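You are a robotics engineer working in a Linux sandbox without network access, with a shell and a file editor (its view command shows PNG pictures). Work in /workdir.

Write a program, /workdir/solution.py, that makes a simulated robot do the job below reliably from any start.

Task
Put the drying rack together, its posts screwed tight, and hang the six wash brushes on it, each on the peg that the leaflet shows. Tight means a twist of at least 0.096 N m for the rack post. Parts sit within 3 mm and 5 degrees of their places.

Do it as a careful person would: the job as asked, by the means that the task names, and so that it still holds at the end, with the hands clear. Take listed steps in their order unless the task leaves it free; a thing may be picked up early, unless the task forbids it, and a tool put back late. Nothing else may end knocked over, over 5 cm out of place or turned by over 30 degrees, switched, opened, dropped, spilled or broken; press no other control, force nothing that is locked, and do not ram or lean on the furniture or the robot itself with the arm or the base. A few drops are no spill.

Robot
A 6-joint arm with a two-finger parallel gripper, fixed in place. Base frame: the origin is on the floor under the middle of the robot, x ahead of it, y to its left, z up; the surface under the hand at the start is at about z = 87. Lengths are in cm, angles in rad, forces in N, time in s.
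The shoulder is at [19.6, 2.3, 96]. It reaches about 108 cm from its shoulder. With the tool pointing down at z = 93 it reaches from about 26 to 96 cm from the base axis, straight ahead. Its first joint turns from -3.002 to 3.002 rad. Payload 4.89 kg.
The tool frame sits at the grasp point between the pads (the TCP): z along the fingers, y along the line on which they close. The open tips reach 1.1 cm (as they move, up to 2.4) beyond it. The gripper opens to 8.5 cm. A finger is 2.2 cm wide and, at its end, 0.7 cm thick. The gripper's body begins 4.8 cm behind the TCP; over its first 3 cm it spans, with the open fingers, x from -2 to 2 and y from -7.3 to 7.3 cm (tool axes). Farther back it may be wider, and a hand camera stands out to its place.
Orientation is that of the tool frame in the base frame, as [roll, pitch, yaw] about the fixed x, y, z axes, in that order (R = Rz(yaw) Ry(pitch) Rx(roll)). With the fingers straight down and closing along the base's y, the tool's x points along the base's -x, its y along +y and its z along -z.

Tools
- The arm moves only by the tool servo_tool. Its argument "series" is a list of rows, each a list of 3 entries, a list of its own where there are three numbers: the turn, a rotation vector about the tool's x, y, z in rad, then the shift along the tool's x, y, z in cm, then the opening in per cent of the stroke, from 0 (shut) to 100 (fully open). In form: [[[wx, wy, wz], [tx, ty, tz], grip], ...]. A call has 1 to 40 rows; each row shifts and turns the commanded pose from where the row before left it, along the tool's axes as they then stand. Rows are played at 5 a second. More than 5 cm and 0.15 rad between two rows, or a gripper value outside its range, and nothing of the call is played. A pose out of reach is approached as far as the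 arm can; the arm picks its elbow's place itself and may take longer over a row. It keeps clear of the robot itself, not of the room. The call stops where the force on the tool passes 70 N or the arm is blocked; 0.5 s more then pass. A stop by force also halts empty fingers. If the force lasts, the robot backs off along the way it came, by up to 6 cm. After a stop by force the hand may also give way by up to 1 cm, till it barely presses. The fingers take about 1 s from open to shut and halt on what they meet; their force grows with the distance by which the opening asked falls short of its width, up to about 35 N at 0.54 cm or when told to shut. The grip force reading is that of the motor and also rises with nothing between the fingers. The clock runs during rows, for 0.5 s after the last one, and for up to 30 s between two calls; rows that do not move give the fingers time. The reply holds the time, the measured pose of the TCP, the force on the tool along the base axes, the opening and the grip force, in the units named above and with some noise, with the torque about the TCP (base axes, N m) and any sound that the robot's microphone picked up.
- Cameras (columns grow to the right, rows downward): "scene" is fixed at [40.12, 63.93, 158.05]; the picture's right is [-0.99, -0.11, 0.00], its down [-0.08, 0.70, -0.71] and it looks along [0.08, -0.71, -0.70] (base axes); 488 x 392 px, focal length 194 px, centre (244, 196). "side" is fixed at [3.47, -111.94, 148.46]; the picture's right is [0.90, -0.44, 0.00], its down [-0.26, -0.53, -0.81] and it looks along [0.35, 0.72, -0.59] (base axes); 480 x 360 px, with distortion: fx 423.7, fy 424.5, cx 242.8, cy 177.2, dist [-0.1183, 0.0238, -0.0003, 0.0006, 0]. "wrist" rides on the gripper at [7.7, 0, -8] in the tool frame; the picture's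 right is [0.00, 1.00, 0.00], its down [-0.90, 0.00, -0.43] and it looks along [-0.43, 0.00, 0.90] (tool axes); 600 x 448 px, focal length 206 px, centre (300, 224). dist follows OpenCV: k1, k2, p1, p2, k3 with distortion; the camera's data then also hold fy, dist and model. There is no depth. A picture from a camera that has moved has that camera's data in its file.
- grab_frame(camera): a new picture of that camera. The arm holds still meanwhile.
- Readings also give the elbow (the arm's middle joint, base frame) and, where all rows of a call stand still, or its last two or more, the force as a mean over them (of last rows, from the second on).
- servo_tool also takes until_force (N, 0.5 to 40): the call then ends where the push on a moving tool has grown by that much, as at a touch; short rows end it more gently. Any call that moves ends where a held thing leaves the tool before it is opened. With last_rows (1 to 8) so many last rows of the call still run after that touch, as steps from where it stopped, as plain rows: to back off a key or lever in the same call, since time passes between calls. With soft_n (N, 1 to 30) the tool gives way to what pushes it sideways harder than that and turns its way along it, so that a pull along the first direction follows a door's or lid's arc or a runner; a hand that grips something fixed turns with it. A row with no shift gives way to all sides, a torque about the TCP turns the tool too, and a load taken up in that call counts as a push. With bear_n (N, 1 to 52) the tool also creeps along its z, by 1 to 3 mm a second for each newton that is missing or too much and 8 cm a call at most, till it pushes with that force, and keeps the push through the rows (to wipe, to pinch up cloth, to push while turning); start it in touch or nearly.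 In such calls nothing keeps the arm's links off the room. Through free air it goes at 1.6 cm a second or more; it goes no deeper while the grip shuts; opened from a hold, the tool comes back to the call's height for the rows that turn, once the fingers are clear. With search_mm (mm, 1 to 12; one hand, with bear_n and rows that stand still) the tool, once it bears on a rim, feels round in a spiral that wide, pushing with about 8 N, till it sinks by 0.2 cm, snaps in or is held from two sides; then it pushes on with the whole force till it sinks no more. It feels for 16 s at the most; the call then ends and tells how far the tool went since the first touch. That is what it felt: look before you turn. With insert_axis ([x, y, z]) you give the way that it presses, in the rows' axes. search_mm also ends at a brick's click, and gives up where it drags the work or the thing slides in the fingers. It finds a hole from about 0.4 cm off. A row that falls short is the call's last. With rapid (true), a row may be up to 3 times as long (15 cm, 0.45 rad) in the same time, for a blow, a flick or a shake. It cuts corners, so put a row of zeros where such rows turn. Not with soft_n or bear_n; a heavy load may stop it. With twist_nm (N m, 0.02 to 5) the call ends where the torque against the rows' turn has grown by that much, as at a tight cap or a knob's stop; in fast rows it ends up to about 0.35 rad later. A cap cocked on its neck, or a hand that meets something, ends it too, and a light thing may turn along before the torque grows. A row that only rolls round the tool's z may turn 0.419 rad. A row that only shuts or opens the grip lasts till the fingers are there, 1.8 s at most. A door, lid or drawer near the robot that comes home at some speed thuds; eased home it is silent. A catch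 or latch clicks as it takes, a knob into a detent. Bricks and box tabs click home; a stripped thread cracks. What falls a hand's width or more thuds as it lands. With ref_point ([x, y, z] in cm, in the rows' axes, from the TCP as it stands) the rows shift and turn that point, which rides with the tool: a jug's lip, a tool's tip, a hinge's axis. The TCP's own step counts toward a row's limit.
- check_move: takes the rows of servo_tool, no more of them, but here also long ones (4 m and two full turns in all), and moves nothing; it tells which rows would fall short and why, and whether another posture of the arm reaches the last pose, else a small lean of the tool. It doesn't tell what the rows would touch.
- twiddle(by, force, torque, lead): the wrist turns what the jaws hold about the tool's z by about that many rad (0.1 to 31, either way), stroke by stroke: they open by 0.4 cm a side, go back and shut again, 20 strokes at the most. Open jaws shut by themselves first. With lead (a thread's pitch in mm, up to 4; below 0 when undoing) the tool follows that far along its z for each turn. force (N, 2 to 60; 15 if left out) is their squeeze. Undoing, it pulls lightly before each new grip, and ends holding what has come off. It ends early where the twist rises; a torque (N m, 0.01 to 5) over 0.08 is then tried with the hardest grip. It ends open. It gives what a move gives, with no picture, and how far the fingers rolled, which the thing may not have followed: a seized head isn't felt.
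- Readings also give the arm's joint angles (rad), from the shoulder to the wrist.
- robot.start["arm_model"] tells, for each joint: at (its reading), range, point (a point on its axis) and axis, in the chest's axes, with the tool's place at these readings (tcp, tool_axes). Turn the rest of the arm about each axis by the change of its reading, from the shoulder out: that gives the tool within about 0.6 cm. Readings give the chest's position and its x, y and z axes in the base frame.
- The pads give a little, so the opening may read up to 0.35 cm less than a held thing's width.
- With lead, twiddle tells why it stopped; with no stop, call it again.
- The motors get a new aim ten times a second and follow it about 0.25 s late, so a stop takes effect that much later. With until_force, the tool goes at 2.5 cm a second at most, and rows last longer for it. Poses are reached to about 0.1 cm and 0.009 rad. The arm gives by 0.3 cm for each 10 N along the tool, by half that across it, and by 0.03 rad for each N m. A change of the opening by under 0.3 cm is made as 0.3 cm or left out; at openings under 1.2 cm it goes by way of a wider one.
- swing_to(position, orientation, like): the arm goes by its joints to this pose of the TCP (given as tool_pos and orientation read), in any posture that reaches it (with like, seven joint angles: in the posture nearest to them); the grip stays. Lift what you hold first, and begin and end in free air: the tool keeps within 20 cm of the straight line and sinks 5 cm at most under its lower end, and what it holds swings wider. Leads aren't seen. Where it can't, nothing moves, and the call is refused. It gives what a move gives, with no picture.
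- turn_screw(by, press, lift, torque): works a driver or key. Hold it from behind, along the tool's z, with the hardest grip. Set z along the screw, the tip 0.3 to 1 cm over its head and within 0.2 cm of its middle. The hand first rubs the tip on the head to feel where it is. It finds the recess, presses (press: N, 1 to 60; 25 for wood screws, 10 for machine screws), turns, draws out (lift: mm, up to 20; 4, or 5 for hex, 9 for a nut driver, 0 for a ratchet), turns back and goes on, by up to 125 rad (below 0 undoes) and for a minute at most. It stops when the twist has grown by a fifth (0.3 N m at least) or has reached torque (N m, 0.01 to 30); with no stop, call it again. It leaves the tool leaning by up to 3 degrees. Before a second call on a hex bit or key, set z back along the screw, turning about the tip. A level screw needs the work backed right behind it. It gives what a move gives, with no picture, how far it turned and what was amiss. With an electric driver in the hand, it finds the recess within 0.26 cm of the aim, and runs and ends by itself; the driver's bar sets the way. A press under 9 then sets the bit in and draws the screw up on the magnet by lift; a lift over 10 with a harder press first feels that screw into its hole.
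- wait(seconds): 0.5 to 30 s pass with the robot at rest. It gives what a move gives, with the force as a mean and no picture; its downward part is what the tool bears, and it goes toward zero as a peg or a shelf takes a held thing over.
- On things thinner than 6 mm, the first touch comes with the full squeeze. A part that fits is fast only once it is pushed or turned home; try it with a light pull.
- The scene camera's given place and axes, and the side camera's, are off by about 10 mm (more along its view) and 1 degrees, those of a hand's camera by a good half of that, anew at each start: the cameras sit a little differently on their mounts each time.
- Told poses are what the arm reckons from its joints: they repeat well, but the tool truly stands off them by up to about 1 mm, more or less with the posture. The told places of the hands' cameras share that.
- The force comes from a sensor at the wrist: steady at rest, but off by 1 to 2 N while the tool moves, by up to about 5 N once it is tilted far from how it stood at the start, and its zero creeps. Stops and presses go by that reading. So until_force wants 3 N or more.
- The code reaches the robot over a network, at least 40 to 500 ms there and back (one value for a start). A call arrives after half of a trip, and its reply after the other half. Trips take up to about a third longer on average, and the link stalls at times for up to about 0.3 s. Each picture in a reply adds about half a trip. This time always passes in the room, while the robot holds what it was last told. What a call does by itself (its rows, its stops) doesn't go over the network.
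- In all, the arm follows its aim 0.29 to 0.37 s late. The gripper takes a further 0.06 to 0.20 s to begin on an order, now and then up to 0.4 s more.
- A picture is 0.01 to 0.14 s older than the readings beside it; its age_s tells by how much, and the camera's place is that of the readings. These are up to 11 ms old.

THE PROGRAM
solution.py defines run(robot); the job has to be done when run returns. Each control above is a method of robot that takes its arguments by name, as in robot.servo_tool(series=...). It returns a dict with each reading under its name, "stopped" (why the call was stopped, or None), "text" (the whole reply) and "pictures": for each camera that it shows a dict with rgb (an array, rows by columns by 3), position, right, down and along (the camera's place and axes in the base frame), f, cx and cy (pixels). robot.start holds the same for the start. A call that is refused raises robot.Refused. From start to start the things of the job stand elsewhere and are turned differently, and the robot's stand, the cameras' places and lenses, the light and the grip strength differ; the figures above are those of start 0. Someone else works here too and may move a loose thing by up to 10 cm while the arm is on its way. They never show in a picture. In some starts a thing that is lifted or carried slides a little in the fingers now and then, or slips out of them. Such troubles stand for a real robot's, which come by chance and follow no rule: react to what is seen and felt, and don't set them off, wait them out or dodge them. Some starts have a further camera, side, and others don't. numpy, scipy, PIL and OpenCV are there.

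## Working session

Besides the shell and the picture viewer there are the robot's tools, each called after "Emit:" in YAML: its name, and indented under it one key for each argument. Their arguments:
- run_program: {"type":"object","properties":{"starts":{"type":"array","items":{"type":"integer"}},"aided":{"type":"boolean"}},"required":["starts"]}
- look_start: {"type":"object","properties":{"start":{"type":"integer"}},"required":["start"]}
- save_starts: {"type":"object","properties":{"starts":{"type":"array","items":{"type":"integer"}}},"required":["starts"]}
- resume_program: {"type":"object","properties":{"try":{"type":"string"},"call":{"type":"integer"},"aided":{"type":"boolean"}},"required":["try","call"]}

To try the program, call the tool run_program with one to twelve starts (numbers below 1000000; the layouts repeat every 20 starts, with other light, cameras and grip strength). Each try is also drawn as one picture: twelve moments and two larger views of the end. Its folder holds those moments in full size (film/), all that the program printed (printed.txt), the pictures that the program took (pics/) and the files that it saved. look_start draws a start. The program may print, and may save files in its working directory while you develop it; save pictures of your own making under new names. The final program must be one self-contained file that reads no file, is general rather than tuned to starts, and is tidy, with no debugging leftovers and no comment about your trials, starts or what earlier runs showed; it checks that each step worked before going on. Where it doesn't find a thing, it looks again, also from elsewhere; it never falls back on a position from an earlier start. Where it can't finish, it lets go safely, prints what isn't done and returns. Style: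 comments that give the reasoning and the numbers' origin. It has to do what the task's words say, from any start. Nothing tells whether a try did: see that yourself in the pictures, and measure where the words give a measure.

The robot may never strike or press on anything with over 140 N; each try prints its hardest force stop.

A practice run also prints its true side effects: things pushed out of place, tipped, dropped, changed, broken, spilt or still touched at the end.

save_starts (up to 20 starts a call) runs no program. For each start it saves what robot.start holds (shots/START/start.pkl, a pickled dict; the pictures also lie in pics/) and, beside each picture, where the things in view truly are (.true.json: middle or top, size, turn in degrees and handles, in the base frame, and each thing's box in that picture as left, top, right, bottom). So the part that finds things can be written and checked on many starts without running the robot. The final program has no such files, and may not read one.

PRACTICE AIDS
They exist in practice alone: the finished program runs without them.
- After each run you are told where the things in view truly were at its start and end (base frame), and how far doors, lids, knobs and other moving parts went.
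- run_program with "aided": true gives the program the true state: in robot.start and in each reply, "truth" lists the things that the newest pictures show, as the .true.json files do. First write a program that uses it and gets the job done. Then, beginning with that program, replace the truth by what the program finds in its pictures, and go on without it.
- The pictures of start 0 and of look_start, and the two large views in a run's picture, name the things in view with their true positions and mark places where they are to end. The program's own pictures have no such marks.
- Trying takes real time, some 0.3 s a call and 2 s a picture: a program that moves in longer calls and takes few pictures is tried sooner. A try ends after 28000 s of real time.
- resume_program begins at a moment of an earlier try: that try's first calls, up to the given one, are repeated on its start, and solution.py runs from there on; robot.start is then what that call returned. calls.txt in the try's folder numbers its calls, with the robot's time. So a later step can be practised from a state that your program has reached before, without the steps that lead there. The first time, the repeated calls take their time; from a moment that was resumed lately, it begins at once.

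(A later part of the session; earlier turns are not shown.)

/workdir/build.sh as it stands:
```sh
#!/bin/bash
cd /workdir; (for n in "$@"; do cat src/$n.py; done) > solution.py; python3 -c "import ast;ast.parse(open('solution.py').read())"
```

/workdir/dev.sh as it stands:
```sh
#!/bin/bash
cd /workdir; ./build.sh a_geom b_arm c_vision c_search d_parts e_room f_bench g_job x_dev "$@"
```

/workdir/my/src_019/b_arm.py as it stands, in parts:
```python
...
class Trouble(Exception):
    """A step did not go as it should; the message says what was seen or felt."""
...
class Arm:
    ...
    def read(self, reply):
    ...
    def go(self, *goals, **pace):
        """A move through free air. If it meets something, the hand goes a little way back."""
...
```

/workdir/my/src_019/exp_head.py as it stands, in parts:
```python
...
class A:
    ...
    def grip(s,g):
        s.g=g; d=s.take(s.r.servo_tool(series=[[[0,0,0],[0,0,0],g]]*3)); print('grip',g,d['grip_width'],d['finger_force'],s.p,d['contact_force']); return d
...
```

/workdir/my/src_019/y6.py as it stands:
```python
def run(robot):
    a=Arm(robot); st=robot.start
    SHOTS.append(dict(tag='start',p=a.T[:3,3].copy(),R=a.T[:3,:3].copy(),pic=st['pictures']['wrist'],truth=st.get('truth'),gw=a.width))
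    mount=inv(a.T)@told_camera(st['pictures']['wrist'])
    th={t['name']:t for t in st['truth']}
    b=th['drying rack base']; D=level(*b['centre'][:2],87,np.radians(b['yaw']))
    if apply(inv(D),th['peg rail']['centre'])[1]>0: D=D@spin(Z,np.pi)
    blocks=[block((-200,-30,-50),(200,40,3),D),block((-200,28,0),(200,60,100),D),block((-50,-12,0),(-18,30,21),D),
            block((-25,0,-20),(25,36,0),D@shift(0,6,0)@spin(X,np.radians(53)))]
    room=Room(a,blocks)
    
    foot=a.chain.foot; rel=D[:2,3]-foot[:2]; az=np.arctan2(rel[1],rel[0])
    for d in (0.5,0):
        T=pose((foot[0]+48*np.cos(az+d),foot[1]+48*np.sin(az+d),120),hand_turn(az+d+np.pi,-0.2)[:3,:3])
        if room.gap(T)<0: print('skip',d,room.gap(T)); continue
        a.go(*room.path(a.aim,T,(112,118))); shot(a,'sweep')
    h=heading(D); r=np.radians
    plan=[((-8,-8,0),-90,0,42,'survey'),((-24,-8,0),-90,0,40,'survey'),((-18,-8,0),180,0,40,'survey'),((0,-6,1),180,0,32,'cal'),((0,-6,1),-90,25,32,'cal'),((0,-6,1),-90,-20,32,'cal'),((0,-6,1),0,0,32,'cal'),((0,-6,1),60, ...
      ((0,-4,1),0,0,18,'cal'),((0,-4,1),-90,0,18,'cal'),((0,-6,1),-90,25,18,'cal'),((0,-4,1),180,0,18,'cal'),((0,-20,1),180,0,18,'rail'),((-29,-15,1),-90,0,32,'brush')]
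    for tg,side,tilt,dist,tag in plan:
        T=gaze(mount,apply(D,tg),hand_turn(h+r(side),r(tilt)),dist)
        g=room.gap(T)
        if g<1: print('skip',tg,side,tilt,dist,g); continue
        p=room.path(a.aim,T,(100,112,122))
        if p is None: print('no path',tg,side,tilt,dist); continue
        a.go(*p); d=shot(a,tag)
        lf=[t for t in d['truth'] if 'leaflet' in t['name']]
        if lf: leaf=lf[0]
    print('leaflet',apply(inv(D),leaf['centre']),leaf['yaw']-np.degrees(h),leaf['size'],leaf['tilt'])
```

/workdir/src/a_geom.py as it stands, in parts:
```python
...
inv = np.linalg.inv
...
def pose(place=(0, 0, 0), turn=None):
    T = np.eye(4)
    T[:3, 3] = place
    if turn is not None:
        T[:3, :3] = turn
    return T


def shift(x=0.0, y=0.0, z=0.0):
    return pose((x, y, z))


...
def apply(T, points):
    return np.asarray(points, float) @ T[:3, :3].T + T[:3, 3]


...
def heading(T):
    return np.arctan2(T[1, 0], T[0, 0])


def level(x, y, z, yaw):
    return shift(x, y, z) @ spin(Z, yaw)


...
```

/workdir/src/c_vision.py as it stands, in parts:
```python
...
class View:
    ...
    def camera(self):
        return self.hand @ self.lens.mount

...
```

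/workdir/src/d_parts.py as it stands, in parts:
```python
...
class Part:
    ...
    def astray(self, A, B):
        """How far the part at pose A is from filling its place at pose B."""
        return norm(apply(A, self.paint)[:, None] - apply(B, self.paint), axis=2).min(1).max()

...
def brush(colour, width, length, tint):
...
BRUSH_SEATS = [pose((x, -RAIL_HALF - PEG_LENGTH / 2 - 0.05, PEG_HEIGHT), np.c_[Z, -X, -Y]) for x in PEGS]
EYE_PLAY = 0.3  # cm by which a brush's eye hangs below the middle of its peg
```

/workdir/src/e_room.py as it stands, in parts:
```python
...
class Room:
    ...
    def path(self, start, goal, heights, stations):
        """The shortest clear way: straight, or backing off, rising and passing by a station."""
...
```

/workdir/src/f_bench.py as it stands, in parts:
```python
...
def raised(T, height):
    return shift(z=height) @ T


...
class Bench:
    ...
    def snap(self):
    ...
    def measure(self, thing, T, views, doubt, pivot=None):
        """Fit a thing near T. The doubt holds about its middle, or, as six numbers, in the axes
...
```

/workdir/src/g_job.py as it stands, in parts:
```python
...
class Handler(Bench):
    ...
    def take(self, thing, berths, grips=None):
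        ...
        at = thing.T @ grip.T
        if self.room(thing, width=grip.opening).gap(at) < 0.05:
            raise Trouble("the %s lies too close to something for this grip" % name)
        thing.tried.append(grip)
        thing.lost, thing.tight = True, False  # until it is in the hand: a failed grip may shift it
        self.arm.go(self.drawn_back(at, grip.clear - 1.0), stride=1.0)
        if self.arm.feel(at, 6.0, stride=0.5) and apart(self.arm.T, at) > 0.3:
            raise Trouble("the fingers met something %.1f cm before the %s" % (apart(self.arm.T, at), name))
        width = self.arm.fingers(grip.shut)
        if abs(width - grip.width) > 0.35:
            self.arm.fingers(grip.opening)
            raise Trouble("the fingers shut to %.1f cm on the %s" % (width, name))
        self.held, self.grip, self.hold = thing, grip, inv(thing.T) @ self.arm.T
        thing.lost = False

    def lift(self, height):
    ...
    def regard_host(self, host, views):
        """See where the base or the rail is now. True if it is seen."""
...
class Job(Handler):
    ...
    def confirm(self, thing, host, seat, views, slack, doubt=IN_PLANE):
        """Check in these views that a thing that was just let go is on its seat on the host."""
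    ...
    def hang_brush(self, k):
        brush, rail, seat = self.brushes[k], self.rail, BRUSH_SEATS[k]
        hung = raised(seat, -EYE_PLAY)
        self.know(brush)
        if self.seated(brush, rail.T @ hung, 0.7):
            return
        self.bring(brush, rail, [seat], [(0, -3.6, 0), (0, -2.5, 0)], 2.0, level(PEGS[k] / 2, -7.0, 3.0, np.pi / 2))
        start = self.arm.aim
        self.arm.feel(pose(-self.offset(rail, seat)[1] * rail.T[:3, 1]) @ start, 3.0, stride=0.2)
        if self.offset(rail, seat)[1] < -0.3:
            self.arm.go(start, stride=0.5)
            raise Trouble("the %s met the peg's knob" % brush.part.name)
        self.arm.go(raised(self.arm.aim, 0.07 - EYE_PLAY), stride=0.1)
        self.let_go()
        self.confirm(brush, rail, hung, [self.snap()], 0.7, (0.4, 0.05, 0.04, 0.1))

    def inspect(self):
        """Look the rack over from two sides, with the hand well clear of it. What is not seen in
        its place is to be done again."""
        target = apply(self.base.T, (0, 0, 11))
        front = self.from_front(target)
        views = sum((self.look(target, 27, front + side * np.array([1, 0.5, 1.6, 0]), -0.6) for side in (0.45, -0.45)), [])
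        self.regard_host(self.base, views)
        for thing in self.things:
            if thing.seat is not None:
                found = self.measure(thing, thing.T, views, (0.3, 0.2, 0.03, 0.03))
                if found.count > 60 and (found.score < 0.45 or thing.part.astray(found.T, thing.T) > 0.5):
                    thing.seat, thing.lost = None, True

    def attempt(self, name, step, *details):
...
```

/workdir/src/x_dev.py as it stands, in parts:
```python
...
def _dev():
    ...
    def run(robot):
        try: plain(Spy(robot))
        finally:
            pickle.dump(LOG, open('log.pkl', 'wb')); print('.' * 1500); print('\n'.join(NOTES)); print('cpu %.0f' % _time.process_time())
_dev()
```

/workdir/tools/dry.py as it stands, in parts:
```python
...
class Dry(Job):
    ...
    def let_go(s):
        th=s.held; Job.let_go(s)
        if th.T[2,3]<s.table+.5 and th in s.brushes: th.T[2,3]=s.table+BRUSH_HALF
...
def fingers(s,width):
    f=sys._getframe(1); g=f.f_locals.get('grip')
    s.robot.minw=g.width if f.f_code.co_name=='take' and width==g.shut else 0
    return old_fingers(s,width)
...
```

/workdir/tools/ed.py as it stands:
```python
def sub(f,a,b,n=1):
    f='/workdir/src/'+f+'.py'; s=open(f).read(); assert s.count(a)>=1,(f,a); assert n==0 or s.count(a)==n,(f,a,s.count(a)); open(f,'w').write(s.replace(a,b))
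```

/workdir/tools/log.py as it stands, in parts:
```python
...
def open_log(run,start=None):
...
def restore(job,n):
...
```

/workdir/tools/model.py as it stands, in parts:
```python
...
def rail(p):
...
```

View /workdir/runs/023_start25/film.png

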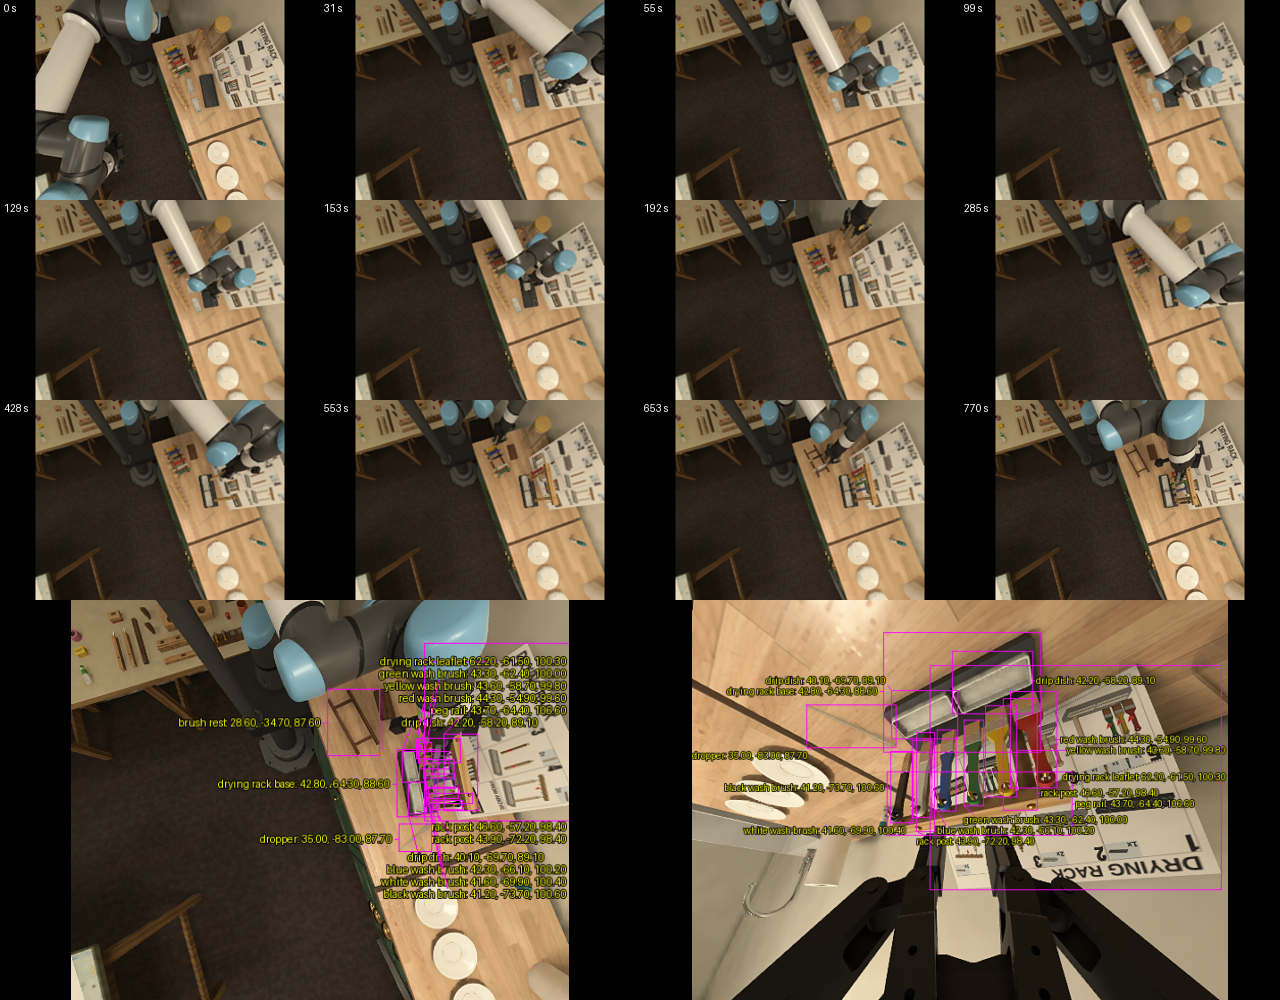

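```bash
cd /workdir/tools; cat > t59.py <<'EOF'
from log import *
rows=[]
for run in sys.argv[1:]:
    job=open_log(run)
    for n,g in enumerate(job.G):
        if n==0 or g['held'] is not None: continue
        h=job.G[n-1]['held']
        if h is None or h<7: continue
        T={t['name']:t for t in g['truth'] or []}; b=job.things[h]; k=h-7
        t=T.get(b.part.name.replace(' ',' wash '))
        if not t or t['centre'][2]<95 or 'peg rail' not in T: continue
        v=restore(job,n); rail=job.rail; job.regard_host(rail,[v])
        r=T['peg rail']; R=level(*r['centre'],heading(rail.T))
        true=(apply(inv(R),t['centre']))[1]+1.2
        Rm=level(*apply(rail.T,(0,-1.55,.8)),heading(rail.T))
        hung=rail.T@raised(BRUSH_SEATS[k],-EYE_PLAY); out=[]
        for d,pv in (((.4,.05,.04,.1),None),((.02,.04,.4,.04,.015,.04),np.eye(4)),((.01,.04,.4,.04,.005,.04),np.eye(4))):
            f=job.measure(b,hung,[v],d,pv)
            out+=[apply(inv(Rm),apply(f.T,b.part.middle))[1]+1.2,apply(inv(Rm),f.T[:3,3])[1]+1.2,f.score]
        up=(v.camera[2,3]-v.hand[2,3])>0
        rows.append([up,true,*out]); print(run[:3],run[9:],b.part.name[:3],'U' if up else 'D','true %5.2f t%d'%(true,t['tilt']),'|%5.2f %5.2f s%.2f'*3%tuple(out),'w',np.round(apply(rail.T,(0,-1.55,.8))-r['centre'],2))
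rows=np.array(rows)
for up in (1,0):
    a=rows[rows[:,0]==up]; e=a[:,2::3]-a[:,1:2]; print(up,len(a),'true',a[:,1].mean().round(2),a[:,1].std().round(2),'err',e.mean(0).round(2),e.std(0).round(2))
EOF
python3 t59.py 023_start5 023_start16 023_start25 023_start24 018_start7 018_start14 018_start17 018_start19 018_start4 | cut -c1-150
```

```text
023 5 red U true -0.23 t1 |-0.15 -0.13 s0.84|-0.16 -0.15 s0.84|-0.16 -0.16 s0.84 w [-0.08  0.01  0.01]
023 5 yel U true -0.19 t1 |-0.10 -0.13 s0.84|-0.13 -0.18 s0.85|-0.14 -0.19 s0.85 w [-0.12 -0.01  0.02]
023 5 gre D true  0.15 t1 | 0.20  0.20 s0.89| 0.20  0.17 s0.87| 0.19  0.11 s0.84 w [-0.07  0.05  0.03]
023 5 blu U true -0.00 t1 | 0.14  0.02 s0.83| 0.13 -0.00 s0.83| 0.12 -0.01 s0.84 w [-0.11  0.02  0.06]
023 5 whi D true  0.17 t2 | 0.11 -0.03 s0.76| 0.15  0.02 s0.70| 0.18  0.05 s0.68 w [-0.08  0.04  0.04]
023 5 bla U true -0.08 t2 | 0.04 -0.08 s0.77| 0.01 -0.13 s0.76|-0.02 -0.15 s0.76 w [-0.15 -0.01  0.07]
023 16 red U true -0.27 t0 |-0.29 -0.33 s0.70|-0.29 -0.34 s0.70|-0.28 -0.30 s0.69 w [-0.19 -0.02  0.02]
023 16 yel U true -0.30 t1 |-0.17  0.11 s0.76|-0.13  0.01 s0.67|-0.07  0.01 s0.62 w [-0.05  0.02 -0.13]
023 16 gre U true  0.15 t3 | 0.60  0.59 s0.78| 0.43  0.29 s0.75| 0.45  0.30 s0.76 w [-0.23 -0.   -0.18]
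023 16 blu D true  0.35 t3 | 0.51  0.31 s0.75| 0.55  0.26 s0.70| 0.55  0.24 s0.70 w [-0.33  0.01 -0.11]
023 16 whi U true  0.25 t3 | 0.27  0.06 s0.62| 0.29  0.09 s0.64| 0.23 -0.04 s0.59 w [-0.19 -0.02 -0.01]
023 16 bla U true -0.11 t3 | 0.12 -0.17 s0.63| 0.12 -0.16 s0.60| 0.10 -0.22 s0.62 w [-0.22 -0.   -0.03]
023 25 red U true -0.11 t1 |-0.08 -0.11 s0.75|-0.06 -0.09 s0.75|-0.07 -0.10 s0.75 w [-0.17  0.11  0.1 ]
023 25 yel U true -0.09 t1 |-0.10 -0.08 s0.71|-0.09 -0.06 s0.71|-0.10 -0.09 s0.72 w [-0.2   0.02  0.06]
023 25 gre D true  0.38 t1 | 0.46  0.50 s0.68| 0.59  0.38 s0.63| 0.59  0.35 s0.62 w [-0.07 -0.06  0.07]
023 25 blu U true  0.02 t1 | 0.25  0.19 s0.68| 0.16  0.05 s0.67| 0.16  0.03 s0.67 w [-0.15  0.    0.03]
023 25 whi D true  0.09 t2 | 0.14  0.03 s0.63|-0.24 -0.48 s0.51|-0.26 -0.49 s0.52 w [-0.13 -0.04  0.06]
023 25 bla U true  0.40 t3 | 0.50  0.39 s0.69| 0.42  0.27 s0.67| 0.45  0.23 s0.60 w [-0.1   0.05  0.  ]
023 24 red U true -0.28 t0 |-0.31 -0.36 s0.65|-0.28 -0.26 s0.65|-0.31 -0.31 s0.65 w [-0.11 -0.02  0.  ]
023 24 yel U true -0.10 t1 |-0.08 -0.10 s0.70|-0.10 -0.12 s0.69|-0.12 -0.14 s0.70 w [-0.14 -0.02 -0.02]
023 24 gre U true -0.05 t1 | 0.11  0.10 s0.69| 0.04 -0.01 s0.65| 0.03 -0.05 s0.66 w [-0.14 -0.02 -0.01]
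023 24 blu U true -0.07 t1 | 0.05  0.05 s0.65|-0.01 -0.07 s0.60|-0.18 -0.31 s0.56 w [-0.12 -0.01 -0.  ]
023 24 whi U true  0.14 t2 | 0.13  0.04 s0.59| 0.18  0.11 s0.58| 0.16  0.07 s0.59 w [-0.13 -0.01 -0.01]
023 24 bla U true -0.12 t1 | 0.01 -0.00 s0.65|-0.08 -0.19 s0.64|-0.09 -0.23 s0.64 w [-0.12  0.03 -0.01]
018 7 red U true -0.19 t0 |-0.15 -0.09 s0.75|-0.15 -0.10 s0.75|-0.17 -0.16 s0.72 w [-0.06 -0.1  -0.07]
018 7 yel U true -0.20 t1 |-0.17 -0.14 s0.79|-0.15 -0.10 s0.79|-0.16 -0.14 s0.79 w [-0.14 -0.04 -0.05]
018 7 gre U true -0.25 t1 |-0.10 -0.07 s0.76|-0.17 -0.18 s0.75|-0.19 -0.23 s0.74 w [-0.2  -0.02 -0.01]
018 7 blu U true -0.05 t2 | 0.05 -0.06 s0.77| 0.02 -0.11 s0.77| 0.01 -0.12 s0.77 w [-0.24 -0.03 -0.  ]
018 7 whi U true  0.06 t2 | 0.12 -0.04 s0.74| 0.14 -0.02 s0.72| 0.15 -0.01 s0.72 w [-0.24 -0.03 -0.  ]
018 7 bla U true -0.04 t2 | 0.04 -0.12 s0.77|-0.00 -0.19 s0.75|-0.02 -0.23 s0.76 w [-0.14 -0.02 -0.04]
018 14 red D true -0.01 t2 |-0.16 -0.07 s0.84|-0.16 -0.08 s0.84|-0.16 -0.10 s0.84 w [ 0.02 -0.11  0.11]
018 14 yel D true -0.11 t0 |-0.09 -0.08 s0.84|-0.10 -0.10 s0.84|-0.10 -0.09 s0.84 w [-0.11 -0.08  0.07]
018 14 gre U true  0.05 t1 | 0.14  0.03 s0.79| 0.14  0.04 s0.79| 0.15  0.02 s0.80 w [-0.18 -0.    0.01]
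018 14 blu D true  0.03 t2 | 0.15  0.03 s0.89| 0.14 -0.01 s0.87| 0.14 -0.02 s0.82 w [-0.2   0.02  0.02]
018 14 whi U true  0.10 t1 | 0.14 -0.02 s0.73| 0.15 -0.01 s0.73| 0.14 -0.03 s0.73 w [-0.2  -0.02  0.01]
018 14 bla D true  0.22 t2 | 0.28  0.11 s0.86| 0.26  0.11 s0.83| 0.18 -0.01 s0.77 w [-0.18  0.   -0.03]
018 17 red U true -0.24 t1 |-0.25 -0.18 s0.67|-0.22 -0.16 s0.64|-0.25 -0.23 s0.60 w [-0.05 -0.   -0.02]
018 17 yel D true  0.27 t1 | 0.12 -0.08 s0.66| 0.10 -0.04 s0.63| 0.11 -0.00 s0.61 w [-0.12  0.07  0.02]
018 17 gre U true  0.18 t2 | 0.26  0.15 s0.69| 0.22  0.09 s0.72| 0.20  0.04 s0.69 w [-0.11  0.16  0.08]
018 17 blu U true  0.02 t2 | 0.16  0.06 s0.71| 0.14  0.03 s0.71| 0.13  0.00 s0.72 w [-0.12  0.13  0.09]
018 17 whi U true -0.03 t2 | 0.07 -0.08 s0.67| 0.09 -0.07 s0.67| 0.06 -0.14 s0.64 w [-0.1   0.15  0.1 ]
018 17 bla U true -0.03 t3 | 0.15 -0.04 s0.66| 0.14 -0.05 s0.64| 0.08 -0.16 s0.68 w [-0.07  0.16  0.07]
018 19 red U true -0.17 t0 |-0.05 -0.03 s0.77|-0.07 -0.05 s0.77|-0.07 -0.06 s0.77 w [-0.15  0.02  0.07]
018 19 yel U true -0.11 t1 | 0.02 -0.04 s0.82|-0.00 -0.07 s0.82|-0.01 -0.07 s0.81 w [-0.15  0.03  0.08]
018 19 gre U true -0.18 t1 |-0.07 -0.08 s0.79|-0.10 -0.13 s0.79|-0.11 -0.15 s0.80 w [-0.13  0.01  0.03]
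018 19 blu U true -0.12 t1 | 0.03 -0.02 s0.76|-0.00 -0.06 s0.76| 0.00 -0.07 s0.76 w [-0.1   0.01  0.06]
018 19 whi U true  0.02 t2 | 0.01 -0.03 s0.72| 0.03 -0.03 s0.73| 0.04 -0.04 s0.73 w [-0.11  0.04  0.06]
018 19 bla U true -0.06 t1 | 0.06  0.03 s0.74| 0.03 -0.04 s0.74| 0.03 -0.07 s0.71 w [-0.06  0.03  0.02]
018 4 red U true -0.23 t1 |-0.13 -0.10 s0.71|-0.13 -0.10 s0.72|-0.14 -0.14 s0.71 w [-0.11  0.02  0.03]
018 4 yel U true -0.02 t1 |-0.02 -0.02 s0.76| 0.01  0.01 s0.76| 0.01  0.00 s0.76 w [-0.12  0.03  0.06]
018 4 gre U true -0.15 t1 |-0.02 -0.03 s0.74|-0.04 -0.06 s0.73|-0.06 -0.12 s0.74 w [-0.13  0.04  0.01]
018 4 blu U true  0.03 t1 | 0.13  0.10 s0.78| 0.09  0.04 s0.78| 0.08  0.00 s0.78 w [-0.1   0.04  0.02]
018 4 whi U true  0.11 t1 | 0.10  0.00 s0.75| 0.13  0.04 s0.73| 0.13  0.03 s0.74 w [-0.12  0.05  0.03]
018 4 bla U true -0.04 t1 | 0.09 -0.12 s0.62|-0.05 -0.18 s0.68|-0.05 -0.19 s0.68 w [-0.08  0.06  0.02]
1 44 true -0.06 0.15 err [0.09 0.07 0.06] [0.08 0.06 0.07]
0 10 true 0.15 0.15 err [ 0.02 -0.   -0.01] [0.1  0.16 0.17]
```

```bash
cd /workdir/tools; python3 - <<'EOF'
s=open('t59.py').read()
a=s.index("        hung=rail.T@"); b=s.index("        up=(v.cam")
s=s[:a]+'''        out=[]; R0=rail.T
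        for rd,d in ((None,(.05,.1,.4,.04,.03,.04)),(None,(.1,.1,.4,.04,.03,.04)),(None,(.2,.1,.4,.04,.03,.04)),((.1,.1,.1,.02,.002,.004),(.04,.06,.4,.04,.02,.04)),((.2,.2,.2,.02,.002,.004),(.08,.06,.4,.04,.03,.04))):
            RT=R0 if rd is None else job.measure(rail,R0,[v],rd,shift(y=-.9)).T
            Rm=level(*apply(RT,(0,-1.55,.8)),heading(RT))
            f=job.measure(b,RT@raised(BRUSH_SEATS[k],-EYE_PLAY),[v],d,np.eye(4))
            out+=[apply(inv(Rm),apply(f.T,b.part.middle))[1]+1.2,apply(inv(Rm),f.T[:3,3])[1]+1.2,f.score]
'''+s[b:]
s=s.replace("'|%5.2f %5.2f s%.2f'*3%tuple(out),'w',np.round(apply(rail.T,(0,-1.55,.8))-r['centre'],2))","'|%5.2f %5.2f s%.2f'*5%tuple(out)) if abs(true)>.24 or abs(np.array(out[::3])-true-.06).max()>.17 else 0")
open('t60.py','w').write(s)
EOF
python3 t60.py 023_start5 023_start16 023_start25 023_start24 018_start7 018_start14 018_start17 018_start19 018_start4 | cut -c1-150
```

```text
023 5 bla U true -0.08 t2 | 0.04 -0.10 s0.78| 0.11  0.02 s0.80| 0.16  0.10 s0.80| 0.02 -0.11 s0.77| 0.08 -0.03 s0.80
023 16 red U true -0.27 t0 |-0.28 -0.32 s0.70|-0.27 -0.32 s0.69|-0.28 -0.33 s0.70|-0.29 -0.33 s0.70|-0.30 -0.34 s0.70
023 16 yel U true -0.30 t1 |-0.19  0.08 s0.78|-0.29 -0.05 s0.78|-0.29 -0.05 s0.77|-0.23  0.02 s0.77|-0.38 -0.14 s0.78
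023 16 gre U true  0.15 t3 | 0.50  0.45 s0.76| 0.43  0.37 s0.80| 0.43  0.38 s0.80| 0.50  0.43 s0.76| 0.45  0.39 s0.79
023 16 blu D true  0.35 t3 | 0.54  0.34 s0.75| 0.54  0.35 s0.76| 0.54  0.35 s0.76| 0.43  0.24 s0.75| 0.40  0.22 s0.76
023 16 whi U true  0.25 t3 | 0.26  0.06 s0.62| 0.17 -0.07 s0.63| 0.06 -0.23 s0.63| 0.27  0.08 s0.63| 0.21 -0.01 s0.64
023 16 bla U true -0.11 t3 | 0.15 -0.08 s0.62| 0.19  0.04 s0.67| 0.33  0.23 s0.75| 0.09 -0.19 s0.63| 0.17 -0.06 s0.65
023 25 gre D true  0.38 t1 | 0.52  0.41 s0.64| 0.40  0.20 s0.66| 0.37  0.05 s0.67| 0.48  0.32 s0.63| 0.39  0.28 s0.64
023 25 blu U true  0.02 t1 | 0.22  0.15 s0.66| 0.34  0.33 s0.69| 0.39  0.41 s0.69| 0.20  0.12 s0.68| 0.31  0.28 s0.69
023 25 whi D true  0.09 t2 | 0.13  0.05 s0.62|-0.04 -0.17 s0.62|-0.04 -0.15 s0.63|-0.08 -0.27 s0.62|-0.08 -0.23 s0.63
023 25 bla U true  0.40 t3 | 0.47  0.35 s0.69| 0.56  0.48 s0.71| 0.61  0.54 s0.72| 0.44  0.31 s0.68| 0.51  0.40 s0.70
023 24 red U true -0.28 t0 |-0.28 -0.27 s0.64|-0.26 -0.27 s0.64|-0.31 -0.36 s0.65|-0.36 -0.27 s0.66|-0.37 -0.28 s0.66
023 24 gre U true -0.05 t1 | 0.11  0.09 s0.68| 0.17  0.18 s0.70| 0.20  0.22 s0.72| 0.08  0.05 s0.68| 0.14  0.14 s0.70
023 24 blu U true -0.07 t1 | 0.04  0.01 s0.63| 0.16  0.22 s0.71| 0.23  0.33 s0.71| 0.00 -0.03 s0.63| 0.10  0.14 s0.68
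023 24 whi U true  0.14 t2 | 0.14  0.04 s0.58| 0.07 -0.06 s0.61|-0.03 -0.20 s0.62| 0.14  0.07 s0.59| 0.04 -0.07 s0.61
023 24 bla U true -0.12 t1 | 0.00 -0.01 s0.66| 0.09  0.12 s0.69| 0.14  0.19 s0.70|-0.04 -0.11 s0.64| 0.04  0.06 s0.68
018 7 gre U true -0.25 t1 |-0.12 -0.11 s0.76| 0.03  0.10 s0.75| 0.11  0.22 s0.75|-0.16 -0.14 s0.76|-0.07 -0.01 s0.76
018 7 bla U true -0.04 t2 | 0.05 -0.11 s0.76| 0.16  0.05 s0.78| 0.24  0.17 s0.78| 0.02 -0.15 s0.77| 0.12 -0.00 s0.77
018 14 red D true -0.01 t2 |-0.16 -0.08 s0.84|-0.16 -0.08 s0.84|-0.16 -0.07 s0.84|-0.03  0.04 s0.84|-0.01  0.07 s0.84
018 17 red U true -0.24 t1 |-0.25 -0.17 s0.67|-0.33 -0.29 s0.71|-0.38 -0.36 s0.71|-0.22 -0.15 s0.67|-0.31 -0.27 s0.68
018 17 yel D true  0.27 t1 | 0.09 -0.10 s0.66| 0.23  0.34 s0.70| 0.23  0.36 s0.71| 0.16  0.02 s0.62| 0.27  0.39 s0.64
018 17 bla U true -0.03 t3 | 0.13 -0.06 s0.64| 0.21  0.05 s0.65| 0.31  0.18 s0.72| 0.15 -0.03 s0.65| 0.18  0.02 s0.65
018 19 blu U true -0.12 t1 | 0.03 -0.02 s0.76| 0.07  0.05 s0.77| 0.11  0.11 s0.77| 0.01 -0.04 s0.76| 0.05  0.02 s0.77
018 19 bla U true -0.06 t1 | 0.06  0.03 s0.73| 0.11  0.11 s0.74| 0.21  0.25 s0.75| 0.06  0.03 s0.70| 0.11  0.10 s0.73
018 4 gre U true -0.15 t1 |-0.00 -0.01 s0.74| 0.07  0.09 s0.75| 0.12  0.16 s0.76|-0.03 -0.05 s0.74| 0.02  0.03 s0.75
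018 4 bla U true -0.04 t1 |-0.02 -0.14 s0.69| 0.11  0.04 s0.73| 0.27  0.25 s0.75|-0.04 -0.15 s0.69| 0.06 -0.03 s0.72
1 44 true -0.06 0.15 err [0.09 0.1  0.12 0.07 0.08] [0.07 0.11 0.16 0.07 0.1 ]
0 10 true 0.15 0.15 err [0.02 0.01 0.   0.01 0.01] [0.11 0.1  0.1  0.09 0.07]
```

```bash
cd /workdir/tools; cat > /tmp/e4.py <<'EOF'
import sys; sys.path.insert(0,'/workdir/tools')
from ed import sub
sub('g_job','''        width = self.arm.fingers(grip.shut)
        if abs(width - grip.width) > 0.35:
            self.arm.fingers(grip.opening)
            raise Trouble("the fingers shut to %.1f cm on the %s" % (width, name))
        self.held, self.grip, self.hold = thing, grip, inv(thing.T) @ self.arm.T
        thing.lost = False
''','''        self.shut_hand(thing, grip)

    def shut_hand(self, thing, grip):
        width = self.arm.fingers(grip.shut)
        if abs(width - grip.width) > 0.35:
            self.arm.fingers(grip.opening)
            raise Trouble("the fingers shut to %.1f cm on the %s" % (width, thing.part.name))
        self.held, self.grip, self.hold = thing, grip, inv(thing.T) @ self.arm.T
        thing.lost, thing.seat = False, None
''')
sub('g_job','''        self.arm.go(raised(self.arm.aim, 0.07 - EYE_PLAY), stride=0.1)
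        self.let_go()
        self.confirm(brush, rail, hung, [self.snap()], 0.7, (0.4, 0.05, 0.04, 0.1))
''','''        self.arm.go(raised(self.arm.aim, 0.07 - EYE_PLAY), stride=0.1)
        here = self.arm.aim
        beyond = self.leave_brush(brush, hung)
        if abs(beyond) > 0.2:  # take it again, and move it most of that way: the measure has its error, too
            there = pose(-0.8 * beyond * rail.T[:3, 1]) @ here
            self.arm.go(here, stride=0.7)
            self.shut_hand(brush, self.grip)
            self.arm.go(raised(here, 0.25), raised(there, 0.25), raised(there, 0.07), stride=0.1)
            self.leave_brush(brush, hung)

    def leave_brush(self, brush, seat):
        """Let go, and return how far beyond its seat the brush's handle is. Once the peg has
        fixed its height, one view tells that to 0.1 cm."""
        self.let_go()
        self.confirm(brush, self.rail, seat, [self.snap()], 0.7, (0.4, 0.05, 0.04, 0.1))
        return apply(inv(self.rail.T) @ brush.T, (-3, 0, 0))[1] - seat[1, 3]
''')
sub('g_job','thing.part.astray(found.T, thing.T) > 0.5','thing.part.astray(found.T, thing.T) > 0.8')
sub('x_dev',"print('.' * 1500)","print(' ' * 1900)")
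EOF
python3 /tmp/e4.py; cd ..; ./dev.sh; ls runs/023_start5; ls runs/023_start5/pics | head -3; ls runs/023_start5/film; du -sh runs; df -h /workdir | tail -1
```

```text
calls.txt
film
film.png
log.pkl
pics
printed.txt
solution.py
000_scene.json
000_scene.png
000_side.json
00_0s.png
01_23s.png
02_53s.png
03_89s.png
04_118s.png
05_142s.png
06_184s.png
07_314s.png
08_454s.png
09_534s.png
10_662s.png
11_760s.png
1.7G	runs
/dev/vda        252G  3.4G   78G   5% /
```

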